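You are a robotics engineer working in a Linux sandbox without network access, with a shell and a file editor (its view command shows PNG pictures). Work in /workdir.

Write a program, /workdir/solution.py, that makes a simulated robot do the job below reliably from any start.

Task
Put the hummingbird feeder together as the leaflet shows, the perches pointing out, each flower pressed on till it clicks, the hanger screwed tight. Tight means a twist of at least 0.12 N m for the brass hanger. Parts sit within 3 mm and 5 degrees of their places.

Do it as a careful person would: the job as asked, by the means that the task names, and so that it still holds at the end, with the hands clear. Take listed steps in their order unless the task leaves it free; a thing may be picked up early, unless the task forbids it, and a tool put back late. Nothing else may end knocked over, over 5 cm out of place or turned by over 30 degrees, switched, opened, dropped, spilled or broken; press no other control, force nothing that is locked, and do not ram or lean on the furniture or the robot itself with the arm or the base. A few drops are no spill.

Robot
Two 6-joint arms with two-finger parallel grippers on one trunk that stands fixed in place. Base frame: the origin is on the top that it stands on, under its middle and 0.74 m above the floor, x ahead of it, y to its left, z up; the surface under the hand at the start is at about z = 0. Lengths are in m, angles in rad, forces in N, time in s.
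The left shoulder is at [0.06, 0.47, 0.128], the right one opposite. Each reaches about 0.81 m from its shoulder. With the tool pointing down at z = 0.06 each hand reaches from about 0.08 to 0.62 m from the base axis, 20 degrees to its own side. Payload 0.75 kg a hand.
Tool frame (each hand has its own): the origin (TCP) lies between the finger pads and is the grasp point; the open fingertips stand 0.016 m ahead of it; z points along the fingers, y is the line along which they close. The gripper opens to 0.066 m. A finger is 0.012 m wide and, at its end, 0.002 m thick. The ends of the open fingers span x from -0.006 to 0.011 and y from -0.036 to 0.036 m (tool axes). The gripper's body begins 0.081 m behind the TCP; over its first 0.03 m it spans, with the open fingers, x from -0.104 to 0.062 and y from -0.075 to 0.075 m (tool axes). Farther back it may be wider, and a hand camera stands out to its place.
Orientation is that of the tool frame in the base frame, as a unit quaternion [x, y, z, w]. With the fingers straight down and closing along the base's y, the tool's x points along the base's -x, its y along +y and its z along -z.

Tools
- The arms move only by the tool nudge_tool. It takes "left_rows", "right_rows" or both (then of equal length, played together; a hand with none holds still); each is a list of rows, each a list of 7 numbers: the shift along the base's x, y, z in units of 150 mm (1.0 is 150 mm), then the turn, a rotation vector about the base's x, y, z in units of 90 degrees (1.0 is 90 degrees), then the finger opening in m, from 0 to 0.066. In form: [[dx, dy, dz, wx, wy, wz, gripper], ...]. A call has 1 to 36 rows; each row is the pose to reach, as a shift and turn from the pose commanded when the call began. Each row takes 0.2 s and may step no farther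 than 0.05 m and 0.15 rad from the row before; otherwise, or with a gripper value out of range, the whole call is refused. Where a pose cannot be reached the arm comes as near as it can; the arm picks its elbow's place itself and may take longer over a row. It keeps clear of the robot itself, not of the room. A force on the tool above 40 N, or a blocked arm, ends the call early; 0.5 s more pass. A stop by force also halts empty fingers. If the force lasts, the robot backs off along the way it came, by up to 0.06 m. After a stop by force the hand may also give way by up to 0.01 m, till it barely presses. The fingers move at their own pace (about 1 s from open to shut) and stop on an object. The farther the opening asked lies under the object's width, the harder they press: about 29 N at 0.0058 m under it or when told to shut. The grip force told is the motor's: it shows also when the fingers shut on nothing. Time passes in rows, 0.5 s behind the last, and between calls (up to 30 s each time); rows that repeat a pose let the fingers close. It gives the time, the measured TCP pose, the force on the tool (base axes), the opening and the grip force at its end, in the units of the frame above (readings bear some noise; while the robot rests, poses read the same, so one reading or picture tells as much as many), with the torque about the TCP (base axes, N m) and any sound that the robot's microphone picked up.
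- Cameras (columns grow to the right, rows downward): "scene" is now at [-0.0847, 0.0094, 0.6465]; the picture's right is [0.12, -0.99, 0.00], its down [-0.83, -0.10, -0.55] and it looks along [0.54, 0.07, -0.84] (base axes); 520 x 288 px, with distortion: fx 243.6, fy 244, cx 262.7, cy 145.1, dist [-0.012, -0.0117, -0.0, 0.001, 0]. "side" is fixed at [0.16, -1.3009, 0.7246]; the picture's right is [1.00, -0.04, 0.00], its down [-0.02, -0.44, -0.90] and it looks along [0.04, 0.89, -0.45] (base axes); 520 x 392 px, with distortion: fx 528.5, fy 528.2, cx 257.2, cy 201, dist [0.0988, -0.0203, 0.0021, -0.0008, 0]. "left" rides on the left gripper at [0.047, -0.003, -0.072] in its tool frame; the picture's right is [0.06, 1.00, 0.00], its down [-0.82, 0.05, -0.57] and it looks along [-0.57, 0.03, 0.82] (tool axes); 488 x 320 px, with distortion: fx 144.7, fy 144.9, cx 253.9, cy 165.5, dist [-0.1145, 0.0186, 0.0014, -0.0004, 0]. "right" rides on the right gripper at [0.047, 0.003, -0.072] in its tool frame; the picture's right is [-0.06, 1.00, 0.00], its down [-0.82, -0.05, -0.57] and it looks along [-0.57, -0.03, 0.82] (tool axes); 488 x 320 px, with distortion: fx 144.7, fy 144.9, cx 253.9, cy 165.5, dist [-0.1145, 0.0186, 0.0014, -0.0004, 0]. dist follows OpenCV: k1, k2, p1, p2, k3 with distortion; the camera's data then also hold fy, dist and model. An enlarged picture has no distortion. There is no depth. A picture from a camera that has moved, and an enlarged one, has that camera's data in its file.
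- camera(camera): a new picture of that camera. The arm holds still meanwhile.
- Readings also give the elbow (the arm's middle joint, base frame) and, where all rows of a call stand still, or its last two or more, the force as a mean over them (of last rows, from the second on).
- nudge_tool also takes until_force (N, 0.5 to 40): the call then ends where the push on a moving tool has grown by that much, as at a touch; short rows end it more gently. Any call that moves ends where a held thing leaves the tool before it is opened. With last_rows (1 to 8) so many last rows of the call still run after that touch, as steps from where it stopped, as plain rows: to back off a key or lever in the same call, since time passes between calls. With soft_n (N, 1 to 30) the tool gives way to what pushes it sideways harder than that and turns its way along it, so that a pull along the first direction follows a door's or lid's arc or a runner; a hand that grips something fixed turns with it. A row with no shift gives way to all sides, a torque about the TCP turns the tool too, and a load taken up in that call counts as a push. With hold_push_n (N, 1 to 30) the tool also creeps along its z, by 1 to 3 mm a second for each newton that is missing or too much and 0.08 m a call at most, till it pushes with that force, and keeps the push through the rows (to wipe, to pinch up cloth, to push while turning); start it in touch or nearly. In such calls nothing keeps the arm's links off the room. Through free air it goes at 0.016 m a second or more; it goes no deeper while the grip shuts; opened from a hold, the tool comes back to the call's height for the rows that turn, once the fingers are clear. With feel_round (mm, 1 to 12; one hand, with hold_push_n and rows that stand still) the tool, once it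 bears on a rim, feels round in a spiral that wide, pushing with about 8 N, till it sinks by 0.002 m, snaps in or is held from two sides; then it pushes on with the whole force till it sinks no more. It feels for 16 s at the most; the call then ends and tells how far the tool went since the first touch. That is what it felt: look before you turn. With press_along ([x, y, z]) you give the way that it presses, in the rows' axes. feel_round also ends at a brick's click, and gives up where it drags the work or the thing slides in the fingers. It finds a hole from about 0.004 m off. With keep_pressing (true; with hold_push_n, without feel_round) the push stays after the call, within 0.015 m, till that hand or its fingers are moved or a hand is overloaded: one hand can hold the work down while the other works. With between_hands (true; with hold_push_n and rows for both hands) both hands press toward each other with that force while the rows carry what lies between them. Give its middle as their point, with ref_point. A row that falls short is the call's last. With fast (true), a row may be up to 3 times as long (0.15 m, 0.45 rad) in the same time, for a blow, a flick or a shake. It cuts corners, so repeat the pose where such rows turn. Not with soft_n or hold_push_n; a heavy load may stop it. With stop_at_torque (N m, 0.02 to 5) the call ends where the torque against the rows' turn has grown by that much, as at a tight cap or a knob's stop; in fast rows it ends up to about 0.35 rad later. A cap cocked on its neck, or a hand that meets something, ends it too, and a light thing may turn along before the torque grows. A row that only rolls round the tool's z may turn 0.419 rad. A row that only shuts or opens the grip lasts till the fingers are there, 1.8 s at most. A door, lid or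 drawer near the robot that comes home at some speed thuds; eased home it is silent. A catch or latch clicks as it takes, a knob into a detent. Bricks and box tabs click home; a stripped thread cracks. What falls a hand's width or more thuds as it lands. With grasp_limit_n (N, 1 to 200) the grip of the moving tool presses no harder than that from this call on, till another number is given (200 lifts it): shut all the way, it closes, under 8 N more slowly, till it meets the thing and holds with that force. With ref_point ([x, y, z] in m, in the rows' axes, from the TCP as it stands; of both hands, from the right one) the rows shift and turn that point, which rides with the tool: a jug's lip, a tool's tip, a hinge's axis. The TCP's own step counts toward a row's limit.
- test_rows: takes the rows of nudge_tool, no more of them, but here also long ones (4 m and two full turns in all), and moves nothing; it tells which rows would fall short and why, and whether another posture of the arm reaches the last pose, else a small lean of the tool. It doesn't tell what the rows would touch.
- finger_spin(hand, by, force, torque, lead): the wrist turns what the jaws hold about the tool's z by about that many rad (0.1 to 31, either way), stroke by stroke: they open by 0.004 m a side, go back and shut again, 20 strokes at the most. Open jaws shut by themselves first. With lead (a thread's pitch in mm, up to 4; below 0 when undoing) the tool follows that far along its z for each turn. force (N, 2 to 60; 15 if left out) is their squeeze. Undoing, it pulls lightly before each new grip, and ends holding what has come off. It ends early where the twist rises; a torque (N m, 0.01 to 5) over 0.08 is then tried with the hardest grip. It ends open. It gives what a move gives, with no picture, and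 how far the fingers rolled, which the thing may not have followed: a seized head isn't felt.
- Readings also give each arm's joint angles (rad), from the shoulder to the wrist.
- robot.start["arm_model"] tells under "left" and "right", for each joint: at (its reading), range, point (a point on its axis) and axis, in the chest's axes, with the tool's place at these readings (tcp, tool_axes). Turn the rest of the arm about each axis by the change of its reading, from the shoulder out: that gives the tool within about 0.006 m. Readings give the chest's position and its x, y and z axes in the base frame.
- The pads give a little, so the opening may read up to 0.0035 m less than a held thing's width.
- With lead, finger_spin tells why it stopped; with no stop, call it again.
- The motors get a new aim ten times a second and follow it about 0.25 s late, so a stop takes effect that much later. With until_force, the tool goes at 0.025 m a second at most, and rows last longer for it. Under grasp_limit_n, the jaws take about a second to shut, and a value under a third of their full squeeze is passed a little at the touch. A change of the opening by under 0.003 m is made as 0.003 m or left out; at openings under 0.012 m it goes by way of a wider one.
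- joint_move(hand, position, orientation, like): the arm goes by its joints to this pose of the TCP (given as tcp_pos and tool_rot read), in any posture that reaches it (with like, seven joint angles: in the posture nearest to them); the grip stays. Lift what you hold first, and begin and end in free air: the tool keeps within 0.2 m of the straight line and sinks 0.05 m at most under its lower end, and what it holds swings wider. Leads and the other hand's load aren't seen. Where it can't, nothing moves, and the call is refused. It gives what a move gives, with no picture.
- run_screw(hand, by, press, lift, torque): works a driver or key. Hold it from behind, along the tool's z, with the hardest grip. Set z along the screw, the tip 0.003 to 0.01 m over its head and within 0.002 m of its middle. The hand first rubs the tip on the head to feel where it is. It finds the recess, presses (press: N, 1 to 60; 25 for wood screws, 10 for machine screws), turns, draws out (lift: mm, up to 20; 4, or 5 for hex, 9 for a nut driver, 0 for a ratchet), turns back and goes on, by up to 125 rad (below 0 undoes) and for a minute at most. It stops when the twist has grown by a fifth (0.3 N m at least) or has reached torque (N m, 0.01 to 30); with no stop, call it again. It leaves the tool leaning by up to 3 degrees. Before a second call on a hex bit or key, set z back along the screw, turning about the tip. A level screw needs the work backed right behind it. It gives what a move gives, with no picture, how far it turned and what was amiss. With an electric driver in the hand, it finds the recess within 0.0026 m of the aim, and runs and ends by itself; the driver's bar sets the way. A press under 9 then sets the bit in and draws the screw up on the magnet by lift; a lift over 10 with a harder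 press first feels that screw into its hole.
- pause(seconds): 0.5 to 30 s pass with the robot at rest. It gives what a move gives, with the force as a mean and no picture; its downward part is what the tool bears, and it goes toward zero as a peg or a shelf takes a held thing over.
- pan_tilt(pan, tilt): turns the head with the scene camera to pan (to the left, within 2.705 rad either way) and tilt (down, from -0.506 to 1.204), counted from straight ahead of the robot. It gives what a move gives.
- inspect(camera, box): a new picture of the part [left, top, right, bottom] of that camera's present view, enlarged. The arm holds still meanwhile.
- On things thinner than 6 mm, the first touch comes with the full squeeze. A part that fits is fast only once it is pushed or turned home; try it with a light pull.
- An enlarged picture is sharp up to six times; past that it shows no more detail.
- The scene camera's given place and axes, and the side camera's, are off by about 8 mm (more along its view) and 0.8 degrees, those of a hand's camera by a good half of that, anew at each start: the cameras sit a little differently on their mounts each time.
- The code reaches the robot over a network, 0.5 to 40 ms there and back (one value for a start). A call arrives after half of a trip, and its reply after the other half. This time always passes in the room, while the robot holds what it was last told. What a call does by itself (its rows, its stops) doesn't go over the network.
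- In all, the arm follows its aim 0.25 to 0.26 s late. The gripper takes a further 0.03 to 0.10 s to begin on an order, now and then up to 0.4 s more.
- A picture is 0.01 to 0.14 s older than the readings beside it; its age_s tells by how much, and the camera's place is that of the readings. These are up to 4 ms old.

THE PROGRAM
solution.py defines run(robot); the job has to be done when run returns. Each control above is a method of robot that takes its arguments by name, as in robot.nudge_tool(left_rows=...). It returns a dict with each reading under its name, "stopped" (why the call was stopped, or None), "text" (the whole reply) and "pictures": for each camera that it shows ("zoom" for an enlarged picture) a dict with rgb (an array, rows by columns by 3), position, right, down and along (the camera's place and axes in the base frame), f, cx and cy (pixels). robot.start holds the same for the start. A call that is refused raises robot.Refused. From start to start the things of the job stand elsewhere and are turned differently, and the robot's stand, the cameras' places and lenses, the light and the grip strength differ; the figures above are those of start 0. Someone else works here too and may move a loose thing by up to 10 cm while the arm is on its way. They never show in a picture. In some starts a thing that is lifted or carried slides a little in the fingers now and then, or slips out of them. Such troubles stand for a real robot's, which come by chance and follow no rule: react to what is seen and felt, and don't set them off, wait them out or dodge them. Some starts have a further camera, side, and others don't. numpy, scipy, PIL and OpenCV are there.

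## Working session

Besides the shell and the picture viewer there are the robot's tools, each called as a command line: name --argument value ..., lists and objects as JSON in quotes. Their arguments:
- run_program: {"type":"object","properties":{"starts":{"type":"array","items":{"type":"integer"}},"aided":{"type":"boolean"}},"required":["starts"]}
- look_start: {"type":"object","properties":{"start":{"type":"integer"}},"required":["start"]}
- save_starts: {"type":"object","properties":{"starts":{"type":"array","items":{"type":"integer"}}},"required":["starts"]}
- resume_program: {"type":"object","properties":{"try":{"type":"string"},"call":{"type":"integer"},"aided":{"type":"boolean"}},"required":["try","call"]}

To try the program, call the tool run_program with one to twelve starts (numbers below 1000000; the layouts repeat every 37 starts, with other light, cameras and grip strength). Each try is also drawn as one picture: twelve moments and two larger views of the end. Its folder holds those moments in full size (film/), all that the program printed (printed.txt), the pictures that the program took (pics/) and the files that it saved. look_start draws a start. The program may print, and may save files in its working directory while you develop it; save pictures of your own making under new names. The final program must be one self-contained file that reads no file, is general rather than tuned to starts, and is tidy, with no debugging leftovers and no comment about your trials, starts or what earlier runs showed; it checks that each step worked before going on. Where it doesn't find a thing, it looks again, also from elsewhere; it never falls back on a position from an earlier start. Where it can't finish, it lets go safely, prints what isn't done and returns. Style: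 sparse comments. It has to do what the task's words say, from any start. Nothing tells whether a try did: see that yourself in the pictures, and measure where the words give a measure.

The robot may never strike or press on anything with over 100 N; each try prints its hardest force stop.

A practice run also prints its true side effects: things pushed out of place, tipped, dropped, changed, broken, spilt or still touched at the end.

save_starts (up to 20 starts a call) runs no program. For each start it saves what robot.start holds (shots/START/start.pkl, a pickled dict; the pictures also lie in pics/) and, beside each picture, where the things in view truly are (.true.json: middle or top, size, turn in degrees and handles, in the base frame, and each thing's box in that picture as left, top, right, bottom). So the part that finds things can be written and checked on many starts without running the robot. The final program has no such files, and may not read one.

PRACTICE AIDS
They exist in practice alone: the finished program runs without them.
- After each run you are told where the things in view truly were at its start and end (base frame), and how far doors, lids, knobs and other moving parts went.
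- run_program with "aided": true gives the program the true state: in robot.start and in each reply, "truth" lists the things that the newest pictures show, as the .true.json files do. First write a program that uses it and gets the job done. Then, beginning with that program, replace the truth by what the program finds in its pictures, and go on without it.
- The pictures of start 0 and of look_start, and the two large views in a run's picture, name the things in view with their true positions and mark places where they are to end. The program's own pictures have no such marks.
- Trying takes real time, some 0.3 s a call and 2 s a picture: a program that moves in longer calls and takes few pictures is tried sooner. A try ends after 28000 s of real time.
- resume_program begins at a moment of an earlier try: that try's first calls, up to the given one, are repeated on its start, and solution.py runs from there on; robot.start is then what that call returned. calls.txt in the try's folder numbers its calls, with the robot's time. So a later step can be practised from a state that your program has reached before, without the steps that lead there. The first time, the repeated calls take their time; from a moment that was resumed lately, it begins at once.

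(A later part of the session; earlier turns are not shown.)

```bash
cd /workdir && sed -n 292,386p src/j_job.py
```

```text
            arm.move(raised(arm.tool, -2.5) @ pose(Y * side * 19), step=3, free=False)

    def pick(self, arm, grasp, W):
        self.fumbles.append((grasp.hold, grasp.tool(W)))
        W, grasp = self.clasp(arm, grasp, W, grasp.kind.squeeze)
        slid = apply(inv(arm.tool) @ W, grasp.point) - grasp.hold.pads
        grasp.H = pose(slid * [1, 0, 1]) @ grasp.H
        arm.load = grasp
        arm.move(raised(arm.tool, 26), step=9, free=False)
        self.fumbles.pop()

    def unhand(self, arm, opening):
        """Stop pressing first, or the hand would drop as it opens."""
        arm.send([arm.q])
        arm.opening, arm.load = min(66, opening), None
        arm.send([arm.q] * (2 + int((opening - arm.gap) / 12)))

    def release(self, arm, back=38, spread=10):
        self.unhand(arm, arm.gap + spread)
        arm.move(arm.within_reach(backed(arm.tool, back)), step=13, free=False)

    def touch_down(self, arm, T):
        """Lower the load till the table bears it, and let go."""
        arm.move(raised(T, 8), step=15)
        for height in range(2, -14, -3):
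            arm.move(raised(T, height), free=False, step=3)
            if -arm.miss(T)[2] - height > 3:
                break
        W = arm.tool @ arm.load.H
        self.release(arm)
        return W

    def standing(self, arm, grasp, upright=True):
        return set_down_pose(arm, self.top, grasp, free_spot(arm, self.top, self.basin), self.solid(), upright)

    def lying(self, arm, grasp):
        return self.standing(arm, grasp, False)

    def put_aside(self, arm, aims):
        kind = arm.load.kind
        T = next((T for T in (aim(arm, arm.load) for aim in aims) if T is not None), None)
        if T is None:
            raise Trouble(f"there is no place to put the {kind.name} down")
        arm.travel(raised(T, 30), self.tall())
        self.leads.insert(0, flat(apply(self.touch_down(arm, T), kind.mark)) + 15 * Z)
        self.asides += 1
        if self.asides > 2:
            self.site, self.asides, self.troubles = None, 0, self.troubles + 1

    def goal_for(self, arm, grasp, slack=9):
        return placement(arm, grasp, self.basin, self.free_seats(grasp.kind), self.solid(), slack)

    def vantage(self, arm, T):
        """A pose near T from which the camera sees the seat and the feeder past the load."""
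        kind, hover, back = arm.load.kind, raised(T, arm.load.kind.clear), -heading(camera_side(T))
        mouth, best = apply(T @ arm.load.H, Z * (kind.entry + 2)), (-1, hover)
        for shift in [back * d for d in (0, 25, 50, 90, 140)] + [np.cross(back, Z) * d for d in (110, -110, 190, -190)]:
            V = pose(shift) @ hover
            if arm.room(V, self.tall()) > 8 and np.isfinite(arm.strain(V)):
                pic = arm.view(copy.copy(arm.lens), V).behind((kind.model, V @ arm.load.H))
                seen = min(Outline(pic, self.feeder(), self.basin).share, 0.45) + 0.3 * pic.clear(mouth[None])[0]
                if seen - norm(shift) / 900 > best[0] and arm.admits(V):
                    best = (seen - norm(shift) / 900, V)
        return best[1]

    def lower(self, arm, T, gate, feel):
        """Whether the load goes down past a height over T at which it may catch."""
        def caught():
            return -arm.miss(T)[2] > gate - 3

        arm.move(raised(T, gate + 3.5), step=12)
        arm.settle(raised(T, gate + 3.5), 0.5)
        arm.move(raised(T, gate - 2.5), step=2, free=False)
        arm.move(raised(T, gate - 6), step=2, free=False)
        if caught() and arm.force[2] < 6:
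            arm.move(raised(T, gate - 9), step=2, free=False)
        if caught() and feel:
            arm.feel()
        return not caught() and norm(flat(arm.miss(T))) < 5.5

    def seat(self, arm, T):
        """Push the load home. From here on it is never lifted unseen, for it may have snapped fast."""
        kind, arm.load = arm.load.kind, None
        if kind is GASKET:
            # Drawn against the near wall, its far side drops in and the outer finger gets past the rim.
            out = unit(flat(T[:3, 3] - self.basin[:3, 3]))
            for by, height in ((4.5, 4), (4.5, -0.5), (2, -1)):
                arm.move(pose(out * by + Z * height) @ T, step=2, free=False)
            return
        for height in (*np.arange(1, -arm.miss(T)[2] - 2, 6)[::-1], -3):
            arm.move(raised(T, height), step=3, free=False)
            if -arm.miss(T)[2] > height + 7:
                break
        for force in (8, 13):
            if -arm.miss(T)[2] > 2:
```

```bash
cd /workdir && cat src/f_arm.py src/e_parts.py
```

```text
DOWN = np.diag([-1.0, 1.0, -1.0])
ROW_UNITS = np.array([150] * 3 + [np.pi / 2] * 3)
STIFFNESS = np.array([200, 200, 200, 100, 100, 50])
NOTHING = np.zeros((0, 3))


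class Trouble(Exception):
    """A step went wrong in a way that a fresh attempt may mend."""


def downward(p, yaw, tilt=0.0):
    """A tool pose with the camera on the side `yaw`; a tilt above 0 lowers the camera."""
    return pose(p, rot(Z * (yaw + np.pi)) @ rot(-Y * tilt) @ DOWN)


def camera_side(T):
    return bearing(T[:3, 1]) + np.pi / 2


def backed(T, by):
    return T @ pose(-Z * by)


class Arm:
    """One arm, moved in true poses: zero errors and the friction of its joints are made up for."""

    def __init__(self, robot, hand):
        self.robot, self.hand = robot, hand
        self.chain = Chain(robot.start, hand)
        self.shoulder = flat(self.chain.points[0])
        self.lens = Picture(robot.start["pictures"][hand])
        self.told_mount = inv(read_pose(robot.start, hand)) @ self.lens.place
        self.mount = self.told_mount
        self.offsets = np.zeros(6)
        self.snaps, self.parked, self.known = 0, False, False
        self.note(robot.start)
        self.opening, self.load = min(self.gap, 66), None
        self.sag, self.play = np.array([[0, 16, 8, 0, 2, 0], [7, 9, 7, 3, 3, 3]]) * 1e-3
        self.way, self.doubt = np.zeros(6), np.tile(np.diag([6e-3, 4e-3]) ** 2, (6, 1, 1))
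        self.command_present_pose()

    def note(self, reply):
        self.reply = reply
        told = np.array(reply[self.hand + "_joint angles"])[JOINTS]
        q = self.chain.refine(read_pose(reply, self.hand), told)
        self.q = told if q is None else q
        self.gap = reply[self.hand + "_finger_gap"] * 1000
        self.force = np.array(reply[self.hand + "_contact_force"])
        self.snaps += bool(re.search(r"heard:.*(snap|click)", reply["text"]))

    def command_present_pose(self):
        """Rows count from the commanded pose, so that has to be known. `aim` is that pose with the arm's sag."""
        T, self.aim = self.chain.forward(self.q), self.q + self.sag
        with contextlib.suppress(self.robot.Refused):
            self.note(self.robot.joint_move(hand=self.hand, position=(T[:3, 3] / 1000).tolist(),
                                            orientation=Rotation.from_matrix(T[:3, :3]).as_quat().tolist(),
                                            like=self.reply[self.hand + "_joint angles"]))

    @property
    def tool(self):
        return self.chain.forward(self.q + self.offsets)

    def joints_for(self, T):
        q = self.chain.inverse(T)
        return q - self.offsets if q is not None and self.chain.allows(q - self.offsets) else None

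    def strain(self, T, slack=0.0):
        """How awkward a pose is: 0 at ease, about 1 with the arm stretched or the wrist at its end."""
        q = self.joints_for(T)
        if q is None or self.chain.slack(q) < slack or abs(q[5]) > 2.97 - slack / 100:
            return np.inf
        return ramp(self.chain.slack(q), 30, 0) + ramp(abs(q[5]), 2.6, 3.0)

    def rows(self, aims):
        start, *poses = (self.chain.forward(q - self.sag) for q in (self.aim, *aims))
        return {self.hand + "_rows": [[*twist(start, T) / ROW_UNITS, self.opening / 1000] for T in poses]}

    def send(self, aims, **options):
        """Command these joint angles, one after the other. Gives the reason if the robot stopped."""
        self.parked, steps = False, [self.aim]
        for q in aims:
            steps += self.chain.steps(steps[-1], q)
        for first in range(1, len(steps), 24):
            part = steps[first:first + 24]
            self.note(self.robot.nudge_tool(**self.rows(part), **options))
            self.aim = part[-1].copy()
            if self.reply["stopped"] or "out of reach" in self.reply["text"] or norm(self.aim - self.q) > 0.25:
                reason = self.reply["stopped"] or "it fell short"
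                self.command_present_pose()
                return reason

    def follow(self, path, free=True):
        """Run through joint angles, leading each joint by its play. In free air, learn from where it ends."""
        aims, last, aim, began = [], self.q, self.aim, self.q
        for q in path:
            moves = np.abs(q - last) > 8e-4
            self.way = np.where(moves, np.sign(q - last), self.way)
            aim = np.where(moves, q + self.way * self.play, aim)
            last = np.where(moves, q, last)
            aims.append(aim)
        stopped = self.send(aims)
        if stopped:
            raise Trouble(f"the {self.hand} arm was stopped: {stopped}")
        if free and norm(self.force) < 16:
            self.learn(began)

    def learn(self, began):
        """A Kalman step for each joint: how far it sags, and how wide its play is."""
        far = norm(self.q - began)
        for j, P in enumerate(self.doubt):
            P += np.diag([min(0.012 * far, 6e-3) + 5e-4, 3e-4]) ** 2
            h = np.array([1, self.way[j]])
            miss = self.aim[j] - self.q[j] - self.way[j] * self.play[j]
            if abs(self.q[j] - began[j]) < 1e-3 and -2 * self.play[j] < miss * self.way[j] < 0:
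                continue
            gain = P @ h / (h @ P @ h + (2.5e-3 + min(0.02 * far, 4e-3)) ** 2)
            P -= np.outer(gain, h @ P)
            self.aim[j] -= gain[0] * miss
            self.sag[j] -= gain[0] * miss
            self.play[j] = np.clip(self.play[j] + gain[1] * miss, 1e-3, 0.03)

    def limber(self):
        """Rock all joints to and fro to learn their play."""
        middle = self.q
        for side in (1, -1, 1, -1, 1, -1):
            self.follow([middle + side * np.array([6, 6, -6, 6, 6, 6]) * s for s in (5e-4, 1.5e-3)])

    def line(self, goal, q0, step):
        """Joint angles along a straight line of the tool's point."""
        q1 = self.joints_for(goal)
        if q1 is None:
            raise Trouble(f"the {self.hand} arm cannot reach {goal[:3, 3].round()}")
        turns = [self.chain.forward(q0 + (q1 - q0) * s + self.offsets) for s in np.linspace(0, 1, 9)]
        turned = 8 * max(norm(twist(A, B)[3:]) for A, B in zip(turns, turns[1:]))
        p0 = turns[0][:3, 3]
        n = int(max(norm(goal[:3, 3] - p0) / step, turned / 0.12)) + 1
        path = []
        for s in np.arange(1, n + 1) / n:
            q = q0 + (q1 - q0) * s + self.offsets
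            on_line = self.chain.refine(pose(p0 + (goal[:3, 3] - p0) * s, self.chain.forward(q)[:3, :3]), q)
            path.append((q if on_line is None else on_line) - self.offsets)
        return path

    def legs(self, goals, step):
        legs = []
        for goal in goals:
            legs.append(self.line(goal, legs[-1][-1] if legs else self.q, step))
        return legs

    def glide(self, path, free=True):
        before = path[-2] if len(path) > 1 else self.q
        if norm(path[-1] - before) > 0.03:
            path = path[:-1] + [path[-1] + unit(before - path[-1]) * 0.012, path[-1]]
        self.follow(path, free)

    def move(self, *goals, step=35.0, free=True):
        self.glide(sum(self.legs(goals, step), []), free)

    def within_reach(self, T, about=None):
        """T, leant toward the middle of the arm's range and turned off the wrist's end as far as it takes."""
        about = T[:3, 3] if about is None else about
        axis = unit(np.cross(about - self.shoulder, Z)) * np.sign(norm(flat(about) - self.shoulder) - 330)
        for lean, spin in itertools.product(range(0, 60, 5), (0, 15, -15)):
            leant = swung(swung(T, Z * spin * DEG, about), axis * lean * DEG, about)
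            if self.joints_for(leant) is not None:
                return leant
        return T

    def miss(self, goal):
        return goal[:3, 3] - self.tool[:3, 3]

    def settle(self, goal, within=0.5, tries=4):
        for _ in range(tries):
            if norm(self.miss(goal) * [1, 1, 0.5]) < within or norm(self.force) > 22:
                break
            self.move(goal)

    def press(self, force):
        """Bear straight down: each joint's aim is set off by its share of the force."""
        lead = self.chain.jacobian(self.q + self.offsets)[1][2] / 1000 * -force / STIFFNESS
        self.follow([self.q + lead * share for share in (0.7, 1, 1)], free=False)

    def feel(self):
        """Feel round for the opening under the load, and sink into it."""
        self.note(self.robot.nudge_tool(**self.rows([self.aim] * 4), hold_push_n=5, feel_round=4, press_along=[0, 0, -1]))
        self.command_present_pose()

    def roll(self, to, push):
        """Turn the wrist while bearing down and giving way sideways. Gives the torque against a clockwise turn."""
        aim = self.aim + 0.5 * (self.force - push * Z) @ self.chain.jacobian(self.q + self.offsets)[1][:3] / 1000 / STIFFNESS
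        aim[5] = to
        stopped = self.send([aim], stop_at_torque=0.25)
        if stopped and "torque" not in stopped:
            raise Trouble(f"the {self.hand} arm was stopped: {stopped}")
        return np.inf if stopped else self.reply[self.hand + "_torque"][2]

    def grip(self, force):
        self.opening = 0
        self.send([self.aim], grasp_limit_n=force)

    def lowest(self, T):
        low = apply(T, corners(round(self.gap)))[:, 2].min()
        return min(low, self.load.kind.lowest(T @ self.load.H)) if self.load else low

    def room(self, T, points):
        """How far the hand and its load stay from these points."""
        P = apply(inv(T), points)
        room = gripper(round(max(self.gap, self.opening))).distance(P)
        return min(room, self.load.kind.bounds.distance(apply(inv(self.load.H), P))) if self.load else room

    def clearance(self, T, gap):
        """Roughly how far the hand stays from the room that the robot keeps free round the arm's foot and the post."""
        balls = np.array([(0, side * y, z, r) for side in (-1, 1)
                          for y, z, r in ((gap / 2 + 5, -20, 26), (gap / 2 + 2, -67, 46), (57, -91, 37))]
                         + [(57, 0, -90, 25), (-90, 0, -118, 32), (0, 0, -155, 35), (0, 0, -210, 35)])
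        P = apply(T, balls[:, :3])
        body = ((self.shoulder, 30, 109), (self.shoulder, 124, 46), (0, 30, 46), (0, 600, 14))
        return min((np.hypot(norm(flat(P) - foot), np.maximum(P[:, 2] - top, 0)) - radius - balls[:, 3]).min()
                   for foot, top, radius in body)

    def hindered(self, path):
        """The numbers of those joint angles at which the arm would meet the robot's body."""
        if all(self.clearance(self.chain.forward(q + self.offsets), self.opening) > 35 for q in path):
            return []
        if abs(self.gap - self.opening) > 3 and not self.load:
            self.send([self.aim])
        picked = np.unique(np.linspace(0, len(path) - 1, 24).round().astype(int))
        text = self.robot.test_rows(**self.rows([path[k] for k in picked]))["text"]
        short = re.search(r"fall short: rows? ([\d, ]+)", text)
        return [picked[int(k) - 1] for k in re.findall(r"\d+", short[1])] if short else []

    def admits(self, *poses, spare=7):
        """Whether the arm can take these poses in turn, and the last one with some way to spare."""
        p = flat(poses[-1][:3, 3])
        body = min((self.shoulder, 0 * p), key=lambda centre: norm(centre - p))
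        qs = [self.joints_for(T) for T in (*poses, pose(spare * unit(body - p) - 2 * Z) @ poses[-1])]
        if any(q is None for q in qs) or any(self.clearance(T, self.opening) < -4 for T in poses):
            return False
        return all(k < 3 for k in self.hindered(list(np.linspace(self.q, qs[0], 5)[1:-1]) + qs))

    def routes(self, goal):
        """Ways to a pose at rising heights: straight, round the post, and round the arm's own foot."""
        for height in (52, 80, 110, 140, 180):
            ends = [self.within_reach(raised(T, max(0, height - self.lowest(T)))) for T in (self.tool, goal)]
            yield ends
            if min(T[0, 3] for T in ends) < 260:
                out = [self.within_reach(pose(X * max(0, 260 - T[0, 3])) @ T) for T in ends]
                yield [ends[0], *out, ends[1]]
                spokes = [flat(T[:3, 3]) - self.shoulder for T in ends]
                out = [self.within_reach(pose(unit(v) * max(0, 290 - norm(v))) @ T) for T, v in zip(ends, spokes)]
                swing = Z * wrap(bearing(spokes[1]) - bearing(spokes[0]))
                yield [ends[0], *(swung(out[0], swing * k / 3, self.shoulder) for k in range(3)), out[1], ends[1]]

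    def travel(self, goal, tall=NOTHING):
        """Up, across and down, by the lowest route that passes the points of the tall things."""
        fallback, least = None, min(8, *(self.clearance(T, self.opening) - 2 for T in (self.tool, goal)))
        for stops in self.routes(goal):
            try:
                legs = self.legs(stops + [goal], 40)
            except Trouble:
                continue
            across = np.array(sum(legs[1:-1], legs[0][-1:]))
            poses = [self.chain.forward(q + self.offsets) for q in (*across, *(across[1:] + across[:-1]) / 2)]
            if all(self.chain.allows(q, passing=True) for q in across[1:-1]) and all(
                    self.lowest(T) > 44 and self.room(T, tall) > 11 and self.clearance(T, self.opening) > least
                    for T in poses):
                fallback = sum(legs, [])
                if not self.hindered(fallback):
                    break
        if fallback is None:
            raise Trouble(f"the {self.hand} arm finds no way to {goal[:3, 3].round()}")
        self.glide(fallback)

    def park(self, tall=NOTHING):
        if not self.parked:
            self.travel(downward([270, 560 * np.sign(self.shoulder[1]), 200], np.pi), tall)
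            self.parked = True

    def view(self, pic, T):
        """The picture as taken from the tool pose T."""
        pic.tool, pic.place, pic.hidden = T, T @ self.mount, [(fingers(round(self.gap)), T)]
        return pic

    def picture(self, P):
        """An enlarged picture of the hand's camera that takes in these points."""
        uv = self.lens.project(apply(inv(self.tool @ self.mount), P))
        pic = enlarged(self.robot, self.hand, self.lens, uv)
        q = self.chain.refine(pic.place @ inv(self.told_mount), self.q)
        pic.q = self.q if q is None else q
        return self.view(pic, self.chain.forward(pic.q + self.offsets))

    def facing(self, point, distance, yaw, tilt=0.0, lean=15 * DEG):
        """The tool pose from which the camera sees a point `lean` off the fingers' direction."""
        T = downward((0, 0, 0), yaw, tilt)
        seen = self.mount[:3, 3] + distance * np.array([-np.sin(lean), 0, np.cos(lean)])
        return self.within_reach(pose(point - apply(T, seen)) @ T, point)
QUARTERS = [turn(Z * k * np.pi / 2) for k in range(4)]
TIPS = np.array([2.5, 0, 15.3])
ROD_TOP = 94


class Hold:
    """A way to grip a part: the point between the jaws, the width there and how far the tips reach past it.

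    `sides` gives a penalty for each direction, in the part's axes, in which the camera may stand.
    `pads` is where the point is to be in the tool's axes."""

    def __init__(self, point, width, depth, sides=None, x=TIPS[0]):
        self.point, self.width, self.depth, self.sides = np.array(point, float), width, depth, sides or {0: 0}
        self.pads, self.opening = np.array([x, 0, TIPS[2] - depth]), min(66, round(width + 12))


class Kind:
    """A sort of part.

    Its seats are poses in the basin's axes, and it fits them in `spins` ways. Lowered onto one, it can first
    catch at the height `entry`, and is out of everything's way at `clear`. `mark` is the middle of its bulk."""

    def __init__(self, name, model, mark, holds, seats=(), spins=24, entry=0.0, clear=45.0, squeeze=200):
        self.name, self.model, self.mark, self.holds = name, model, np.array(mark, float), holds
        self.seats, self.spins, self.entry, self.clear, self.squeeze = seats, spins, entry, clear, squeeze
        self.colour, self.points = dict(dim="slate", gilt="brass").get(model.colours[0], model.colours[0]), model.points()
        self.radius = norm(self.points - self.mark).max()
        self.bounds = Model(None, [Tube(norm(flat(self.points)).max(), 0, self.points[:, 2].max())])
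        self.wide = self.bounds.shapes[0].outer > 60

    def lowest(self, W):
        return apply(W, self.points)[:, 2].min()


def basin_shapes():
    shapes = [Tube(70, 29, 30, 67, drawn="tT"), Tube(69.8, 1.7, 29, 65, drawn="b"), Tube(65, 1, 3, drawn=""),
              Tube(8, 3, 54, drawn="s")]
    for T in QUARTERS:
        at = apply(T, [46, 0, 0])
        shapes += [box((66, 92), (-9.05, 9.05), (0.55, 7.5), T), box((79.1, 86.9), (-3.9, 3.9), (7.5, 21.7), T),
                   Tube(8.1, 3, 43.6, at=at, drawn="s"), Tube(5.45, 30, 45.6, at=at, drawn="t")]
    return shapes


def perch_shapes():
    return [box((-7.35, 7.35), (-7.35, 7.35), (0, 16)), box((-4.45, 4.45), (-4.45, 4.45), (15.99, 16.01), solid=False),
            box((6.35, 31), (-2.9, 2.9), (0.8, 5.4)), Tube(2.8, -24, 24, at=(31, 0, 3), R=rot(X * np.pi / 2))]


def cover_shapes():
    holes = [Tube(8.2, 0, 9.5, at=apply(T, [46, 0, 0]), solid=False, drawn="t") for T in QUARTERS]
    return [Tube(74.2, 0, 9.5, drawn="tb"), Tube(16, 9.5, 34, 8.4, drawn="tTs")] + holes


def flower_shapes():
    petals = [Tube(8.85, 20, 22.4, at=9.1 * heading(k * 72 * DEG), drawn="tb") for k in range(5)]
    return [Tube(11.4, 0, 20, 9.1, drawn="bsB"), Tube(4.5, 20, 22.41, drawn="t", solid=False),
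            Tube(8, 20, 22.3, drawn="")] + petals


def hanger_shapes():
    shapes = [Tube(12, 0, 16), Tube(2.3, 16, 50, drawn="s")]
    for k in range(16):
        out = np.array([np.cos(k * np.pi / 8), 0, np.sin(k * np.pi / 8)])
        shapes.append(Tube(2.3, -2.75, 2.75, at=out * 12.6 + Z * 62.6, R=frame(np.cross(out, Y), Y), drawn="s"))
    return shapes


def around(radius, z):
    return [T @ pose([radius, 0, z]) for T in QUARTERS]


BASIN = Kind("basin", Model("white", basin_shapes()).plus(Model("brass", [Tube(2.5, 54, ROD_TOP, drawn="ts")])),
             (0, 0, 20), [Hold((0, 0, 45), 16, 7), Hold((0, 0, 73), 5, 7, {0: 2})])
PERCH = Kind("perch", Model("red", perch_shapes()), (2, 0, 9),
             [Hold((0, 0, 10.5), 14.7, 4.3, {180: 0, 0: 0.8, 90: 1, 270: 1}),
              Hold((0, 0, 13.5), 14.7, 2.5, {180: 1, 0: 1.8, 90: 2, 270: 2}),
              Hold((19, 0, 3.5), 5.8, 2.5, {180: 2, 0: 2.5})],
             around(83, 7.5), spins=1, entry=14.2)
GASKET = Kind("gasket", Model("teal", [Tube(70, 8.2, 10.5, 62.7, drawn="tbT"), Tube(65, 0, 8.2, 62.7, drawn="bB")]),
              (0, 0, 6), [Hold((0, 66.35, 9), 7.3, 3, {0: 0, 180: 0})], [pose(Z * 21.8)],
              entry=9.5, clear=86, squeeze=13)
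COVER = Kind("cover", Model("red", cover_shapes()), (0, 0, 10), [Hold((0, 0, 22), 32, 8)],
             [pose(Z * 27)], spins=4, entry=24.3, clear=80)
GUARD = Kind("bee guard", Model("dim", [Tube(4.2, 1.5, 15.3, drawn="s"), Tube(3, 0, 2, drawn="b"),
                                        Tube(7.45, 15.3, 23.4), Tube(5.5, 20, 24.8, drawn="t")]),
             (0, 0, 17), [Hold((0, 0, 19.8), 14.9, 3.3), Hold((0, 0, 7), 8.4, 3, {0: 0.5})], around(46, 29.6), entry=16)
FLOWER = Kind("flower", Model("yellow", flower_shapes()), (0, 0, 16),
              [Hold((0, 0, 21.2), 35.4, 5), Hold((0, 0, 7), 22.8, 4, {0: 1})], around(46, 36.8), entry=18.3)
MOAT = Kind("ant moat", Model("green", [Tube(25, 20, 21, 21.8, drawn="tT"), Tube(22, 0, 20, 21, drawn="b"),
                                        Tube(21.8, 0, 3, 3.5, drawn=""), Tube(8, 3, 25, 3.5, drawn="tTs")]),
            (0, 0, 14), [Hold((0, 0, 20), 16, 5), Hold((0, 0, 20.5), 50, 5, {0: 1.5})], [pose(Z * 60.8)],
            entry=33.2, clear=56, squeeze=16)
HANGER = Kind("hanger", Model("gilt", hanger_shapes()), (0, 0, 9), [Hold((0, 0, 9.5), 24, 4.5, x=1)],
              [pose(Z * 90)], entry=5, clear=31)
STEPS = [PERCH, GASKET, COVER, GUARD, FLOWER, MOAT, HANGER]


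@functools.lru_cache(None)
def fingers(gap):
    tip = [(x, y, TIPS[2]) for y in (0, 1.5) for x in (8, -2)]
    waist = [(x, y, -25) for y in (4, 20) for x in (15.8, -16.6)]
    knee = [(x, y, z) for y in (4.5, 23) for x, z in ((23, -40), (30, -50), (26, -60), (-25, -55))]
    shapes = []
    for side in (-1, 1):
        for corners, lines in ((tip + waist, [(0, 1), (0, 2), (0, 4), (2, 6), (1, 5)]), (waist + knee, [])):
            shapes.append(Block([(x, side * (gap / 2 + y), z) for x, y, z in corners], lines=lines))
    return Model("dark", shapes)


@functools.lru_cache(None)
def gripper(gap):
    """The fingers with the rail, the camera, the motor and the wrist."""
    def slab(profile, half):
        return Block([(x, y, z) for x, z in profile for y in (-half, half)])

    return fingers(gap).plus(Model("dark", [
        box((-20, 20), (-75, 75), (-95, -73)), slab([(35, -66), (57, -70), (65, -82), (44, -135), (0, -95)], 22),
        slab([(0, -81), (-95, -96), (-104, -121), (-60, -135), (0, -135)], 27), box((-35, 44), (-35, 35), (-205, -95))]))


@functools.lru_cache(None)
def corners(gap):
    return np.vstack([shape.corners for shape in gripper(gap).shapes])
```

```bash
cd /workdir && ls runs | tail -15; grep -E "RESULT|DROOP|access|perch|at |gripped|swung|down" runs/046*/log.txt | head -70; echo; grep -E "RESULT|DROOP|access|follow" runs/047*/log.txt | head -60
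```

```text
042_start17
042_start20
042_start23
042_start24
042_start25
042_start26
042_start27
042_start28
042_start29
042_start30
043_start23
044_start23
045_start23
046_start23
047_start23
RESULT start 0:5/0 1:5/0 2:5/0 3:5/0 ([0.174, 0.01], 6.0)
[ 910  1070]   follow perch #4 score 0.77/0.50 share 0.80 [-6.5  2.9  2.  -0.1  4.5  0.2]
[ 910  1070] perch right 180 -6 seen [-6.9  2.9  3.2] [-0.1  9.6  0.2]
[ 917  1076]     at [-0.4  0.1  6.1] [ 0.3 -0.  -0. ] F [-1.6 -1.7  1.4] gap 21.3
RESULT   at 0:5/0 1:5/0 2:5/0 3:5/0 ([0.174, 0.01], 6.0)
[ 919  1078]     gripped [ 0.  -0.   4.8] [ 0.1  0.1 -0. ] F [0.8 2.4 4.1] gap 14.6
RESULT   gripped 0:5/0 1:5/0 2:5/0 3:5/0 ([0.174, 0.011], 6.0)
[ 921  1081]     swung [ 0.1 -0.1  6.1] [ 0.1 -7.6  0. ] F [-2.7 -6.6 -0.3] gap 14.6
RESULT   swung 0:3/0 1:5/0 2:5/0 3:5/0 ([0.174, 0.011], 6.0)
[ 923  1082]     down [0.2 0.  4.6] [ 0.2 -7.7  0. ] F [-0.2 -1.2  3.5] gap 14.6
RESULT   open 0:0/0 1:5/0 2:5/0 3:5/0 ([0.174, 0.011], 6.0)
RESULT after 0 0:0/0 1:5/0 2:5/0 3:5/0 ([0.174, 0.011], 6.0)
[ 931  1095]   follow perch #5 score 0.78/0.77 share 0.83 [ 1.6  2.1  1.5 -0.1 -0.1  0.6]
[ 931  1095] perch left 180 -6 seen [1.1 2.1 2. ] [-0.   5.   0.6]
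[ 938  1101]     at [-0.5 -0.   6.2] [ 0.1 -0.  -0.2] F [ 0.9 -0.5  1.9] gap 20.9
RESULT   at 0:0/0 1:5/0 2:5/0 3:5/0 ([0.174, 0.011], 6.0)
[ 940  1102]     gripped [-0.5  0.3  4.9] [ 0.  -0.1  0.1] F [ 0.6 -0.4  3.2] gap 14.8
RESULT   gripped 0:0/0 1:4/0 2:5/0 3:5/0 ([0.174, 0.011], 6.0)
[ 942  1105]     swung [1.  0.  4.8] [ 0.1 -7.9 -0.1] F [-1.6  5.7  1.1] gap 14.8
RESULT   swung 0:0/0 1:0/0 2:5/0 3:5/0 ([0.174, 0.011], 6.0)
[ 944  1106]     down [ 1.1 -0.   4.8] [ 0.1 -8.  -0.2] F [0.5 1.7 5.2] gap 14.8
RESULT   open 0:0/0 1:1/0 2:5/0 3:5/0 ([0.174, 0.011], 6.0)
RESULT after 1 0:0/0 1:1/0 2:5/0 3:5/0 ([0.174, 0.011], 6.0)
[ 957  1116]   follow perch #6 score 0.99/0.91 share 1.00 [ 0.1 -0.4  1.8 -0.3  0.1  0.4]
[ 957  1116] perch left 0 24 seen [-0.3 -0.4  2.4] [-0.3  5.2  0.5]
[ 963  1122]     at [-1.3  0.1  7.3] [0.  0.  0.2] F [-0.9 -4.5 -1.5] gap 20.9
RESULT   at 0:0/0 1:1/0 2:5/0 3:5/0 ([0.174, 0.011], 6.0)
[ 965  1124]     gripped [-1.9 -0.4  8. ] [ 0.1 -0.  -0.1] F [ 0.  -4.7 -0.1] gap 14.6
RESULT   gripped 0:0/0 1:1/0 2:5/0 3:5/0 ([0.174, 0.011], 6.0)
[ 967  1126]     swung [-1.8  0.4  9.9] [0.1 7.4 0.2] F [-0.7  6.   0.7] gap 14.6
RESULT   swung 0:1/0 1:1/0 2:3/0 3:5/0 ([0.174, 0.01], 6.0)
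[ 969  1128]     down [-2.6  0.5  9.7] [ 0.1  7.1 -0. ] F [-2.8  1.2  3.4] gap 14.6
RESULT   open 0:1/0 1:1/0 2:3/-1 3:5/0 ([0.175, 0.01], 6.0)
RESULT after 2 0:1/0 1:1/0 2:3/-1 3:5/0 ([0.175, 0.01], 6.0)
[ 984  1139]   follow perch #7 score 0.96/0.81 share 1.00 [-0.3 -6.3  2.2  0.1 -0.2  0.9]
[ 984  1139] perch right 0 24 seen [-0.7 -6.3  2.9] [0.2 4.9 0.9]
[ 991  1146]     at [-2.1 -0.1  6.3] [ 0.1 -0.1  0.1] F [-0.5  4.4 -2.6] gap 20.7
RESULT   at 0:1/0 1:1/0 2:3/-1 3:5/0 ([0.175, 0.01], 6.0)
[ 993  1147]     gripped [-2.  -0.5  7.1] [-0.2 -0.2 -0. ] F [ 0.6  4.2 -0.3] gap 14.8
RESULT   gripped 0:1/0 1:1/0 2:3/-1 3:4/0 ([0.174, 0.01], 6.0)
[ 995  1150]     swung [-1.9  0.3  6.7] [-0.5  7.6  0.2] F [-0.5 -6.3 -0.4] gap 14.8
RESULT   swung 0:1/0 1:1/0 2:3/-1 3:3/0 ([0.174, 0.01], 6.0)
[ 997  1151]     down [-3.  -1.1  6.2] [-0.8  7.4  0.4] F [-0.5  0.   5.2] gap 14.8
RESULT   open 0:1/0 1:1/0 2:4/-1 3:2/-1 ([0.174, 0.011], 6.0)
RESULT after 3 0:1/0 1:2/0 2:4/-1 3:2/-1 ([0.174, 0.011], 6.0)
RESULT end 0:1/0 1:2/0 2:4/-1 3:2/-1 ([0.174, 0.011], 6.0)

[ 899  1057] access 0 right view side -90 tilt 30 hold [ 0.   0.  10.5] side 180 tilt 12 tests 0
[ 901  1061]   follow perch #2 score 0.98/0.88 share 0.94 [-0.1  1.   0.6  0.8  1.9 -0.1]
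[ 901  1061]   DROOP 0 #3 score 0.98/0.87 share 0.95 [-0.1  0.8  0.9  0.9  5.2 -0. ] TRUE 0:5/0 1:5/0 2:5/0 3:5/0
[ 903  1067]   follow perch #4 score 0.97/0.93 share 0.83 [ 0.3  0.3  0.6  0.2 -0.6 -0.1]
[ 915  1084] access 1 left view side 90 tilt 30 hold [ 0.   0.  10.5] side -180 tilt 13 tests 0
[ 917  1088]   follow perch #6 score 0.99/0.82 share 0.96 [-0.1 -0.5  0.9 -0.7  1.   0.8]
[ 917  1088]   DROOP 1 #7 score 0.98/0.83 share 1.00 [-0.1 -0.   1.5 -0.7  4.5  0.6] TRUE 0:2/0 1:5/0 2:5/0 3:5/0
[ 919  1094]   follow perch #8 score 0.94/0.93 share 0.81 [ 0.2  1.5  1.   0.8  0.5 -0.4]
[ 934  1104] access 2 left view side -90 tilt 30 hold [ 0.   0.  10.5] side -0 tilt 24 tests 7
[ 937  1112]   follow perch #10 score 0.99/0.90 share 0.96 [-0.5  0.9  0.6  0.4  1.8  0. ]
[ 937  1112]   DROOP 2 #11 score 0.99/0.91 share 0.99 [-0.5  0.6  1.1  0.5  5.2  0.1] TRUE 0:2/0 1:5/0 2:5/0 3:5/0
[ 941  1120]   follow perch #12 score 1.00/0.88 share 1.00 [-0.1 -1.6 -0.2 -0.3 -0.5 -0.4]
[ 959  1137] access 3 right view side 90 tilt 30 hold [ 0.   0.  10.5] side -0 tilt 24 tests 15
[ 962  1144]   follow perch #14 score 0.96/0.76 share 0.95 [-0.5 -1.   0.6 -0.3  1.3  0.3]
[ 962  1144]   DROOP 3 #15 score 0.96/0.76 share 0.99 [-0.5 -0.7  1.  -0.3  4.7  0.2] TRUE 0:2/1 1:5/0 2:1/1 3:5/0
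[ 966  1153]   follow perch #16 score 0.99/0.77 share 1.00 [-0.3 -0.6 -0.3 -0.2 -0.3 -0.3]
[ 974  1164] access 0 right view side -90 tilt 30 hold [ 0.   0.  10.5] side 180 tilt 11 tests 16
[ 978  1168]   follow perch #18 score 0.97/0.88 share 0.91 [ 0.1  1.1  0.1  0.7 -1.  -0.1]
[ 978  1168]   DROOP 0 #19 score 0.97/0.90 share 0.92 [ 0.1  1.1  0.1  0.8  2.1 -0.1] TRUE 0:2/0 1:5/0 2:1/1 3:1/0
[ 979  1172] access 1 left view side 90 tilt 30 hold [ 0.   0.  10.5] side 180 tilt 12 tests 17
[ 981  1176]   follow perch #21 score 1.00/0.80 share 0.97 [-0.  -0.8  0.8 -0.6  1.   0.9]
[ 981  1176]   DROOP 1 #22 score 0.99/0.80 share 1.00 [-0.  -0.3  1.3 -0.5  4.3  0.8] TRUE 0:2/0 1:5/0 2:1/1 3:1/0
[ 983  1184]   follow perch #23 score 0.94/0.88 share 0.81 [-0.3  1.6  1.   0.6  0.6 -0.8]
[1001  1197] access 2 left view side -90 tilt 30 hold [ 0.   0.  10.5] side -0 tilt 24 tests 24
[1004  1205]   follow perch #25 score 0.98/0.91 share 0.92 [-0.   0.4  0.1  0.3 -1.3  0.8]
[1004  1205]   DROOP 2 #26 score 0.98/0.91 share 0.93 [0.  0.4 0.1 0.3 1.5 0.6] TRUE 0:2/0 1:4/-1 2:2/1 3:2/0
[1013  1215] access 3 right view side 90 tilt 30 hold [ 0.   0.  10.5] side -0 tilt 24 tests 30
[1016  1222]   follow perch #28 score 1.00/0.83 share 0.94 [ 0.2 -0.1  0.2 -0.1 -1.9  0.1]
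[1016  1222]   DROOP 3 #29 score 1.00/0.83 share 0.94 [ 0.2 -0.   0.2 -0.   1.   0.1] TRUE 0:2/0 1:4/-1 2:2/1 3:2/0
[1016  1222] access 0 right view side -90 tilt 30 hold [ 0.   0.  10.5] side 180 tilt 11 tests 30
[1018  1226]   follow perch #31 score 0.99/0.93 share 0.91 [ 0.1  1.1  0.1  0.4 -0.8 -0.2]
[1018  1226]   DROOP 0 #32 score 0.99/0.93 share 0.92 [ 0.1  1.   0.2  0.4  2.2 -0.2] TRUE 0:2/0 1:4/-1 2:2/1 3:2/0
[1019  1230] access 1 left view side 90 tilt 30 hold [ 0.   0.  10.5] side 180 tilt 12 tests 30
[1021  1234]   follow perch #34 score 0.99/0.80 share 0.96 [ 0.1 -0.1  0.7 -0.8 -0.  -0.9]
[1021  1234]   DROOP 1 #35 score 1.00/0.83 share 0.99 [ 0.1  0.2  1.1 -0.9  3.3 -1. ] TRUE 0:2/0 1:4/-1 2:2/1 3:2/0
[1023  1242]   follow perch #36 score 0.94/0.94 share 0.84 [ 0.3  1.8  0.9  1.   0.3 -0.4]
[1039  1254] access 2 left view side -90 tilt 30 hold [ 0.   0.  10.5] side -0 tilt 23 tests 37
[1042  1263]   follow perch #38 score 0.99/0.86 share 0.94 [ 0.1  0.1  0.4  0.2 -1.2  0.6]
[1042  1263]   DROOP 2 #39 score 0.97/0.86 share 0.97 [ 0.1 -0.1  0.8  0.3  2.1  0.6] TRUE 0:3/0 1:3/0 2:2/0 3:2/0
[1051  1273] access 3 right view side 90 tilt 30 hold [ 0.   0.  10.5] side -0 tilt 24 tests 43
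[1054  1280]   follow perch #41 score 0.99/0.80 share 0.92 [ 0.1 -0.2  0.3 -0.2 -1.5  0. ]
[1054  1280]   DROOP 3 #42 score 0.99/0.80 share 0.92 [ 0.1 -0.   0.4 -0.3  1.6  0. ] TRUE 0:3/0 1:3/0 2:2/0 3:2/0
[1054  1280] access 0 right view side -90 tilt 30 hold [ 0.   0.  10.5] side 180 tilt 11 tests 43
[1056  1284]   follow perch #44 score 0.99/0.89 share 0.91 [ 0.1  1.1  0.1  0.4 -1.  -0.3]
[1056  1284]   DROOP 0 #45 score 0.99/0.89 share 0.91 [ 0.1  1.   0.2  0.5  2.  -0.3] TRUE 0:3/0 1:3/0 2:2/0 3:2/0
[1057  1288] access 1 left view side 90 tilt 30 hold [ 0.   0.  10.5] side 180 tilt 12 tests 43
[1059  1292]   follow perch #47 score 0.99/0.78 share 0.92 [ 0.3 -0.8  0.4 -0.7 -1.2  0.6]
[1059  1292]   DROOP 1 #48 score 0.99/0.79 share 0.97 [ 0.2 -0.7  0.6 -0.7  2.   0.6] TRUE 0:3/0 1:3/0 2:2/0 3:2/0
RESULT real 316 s
```

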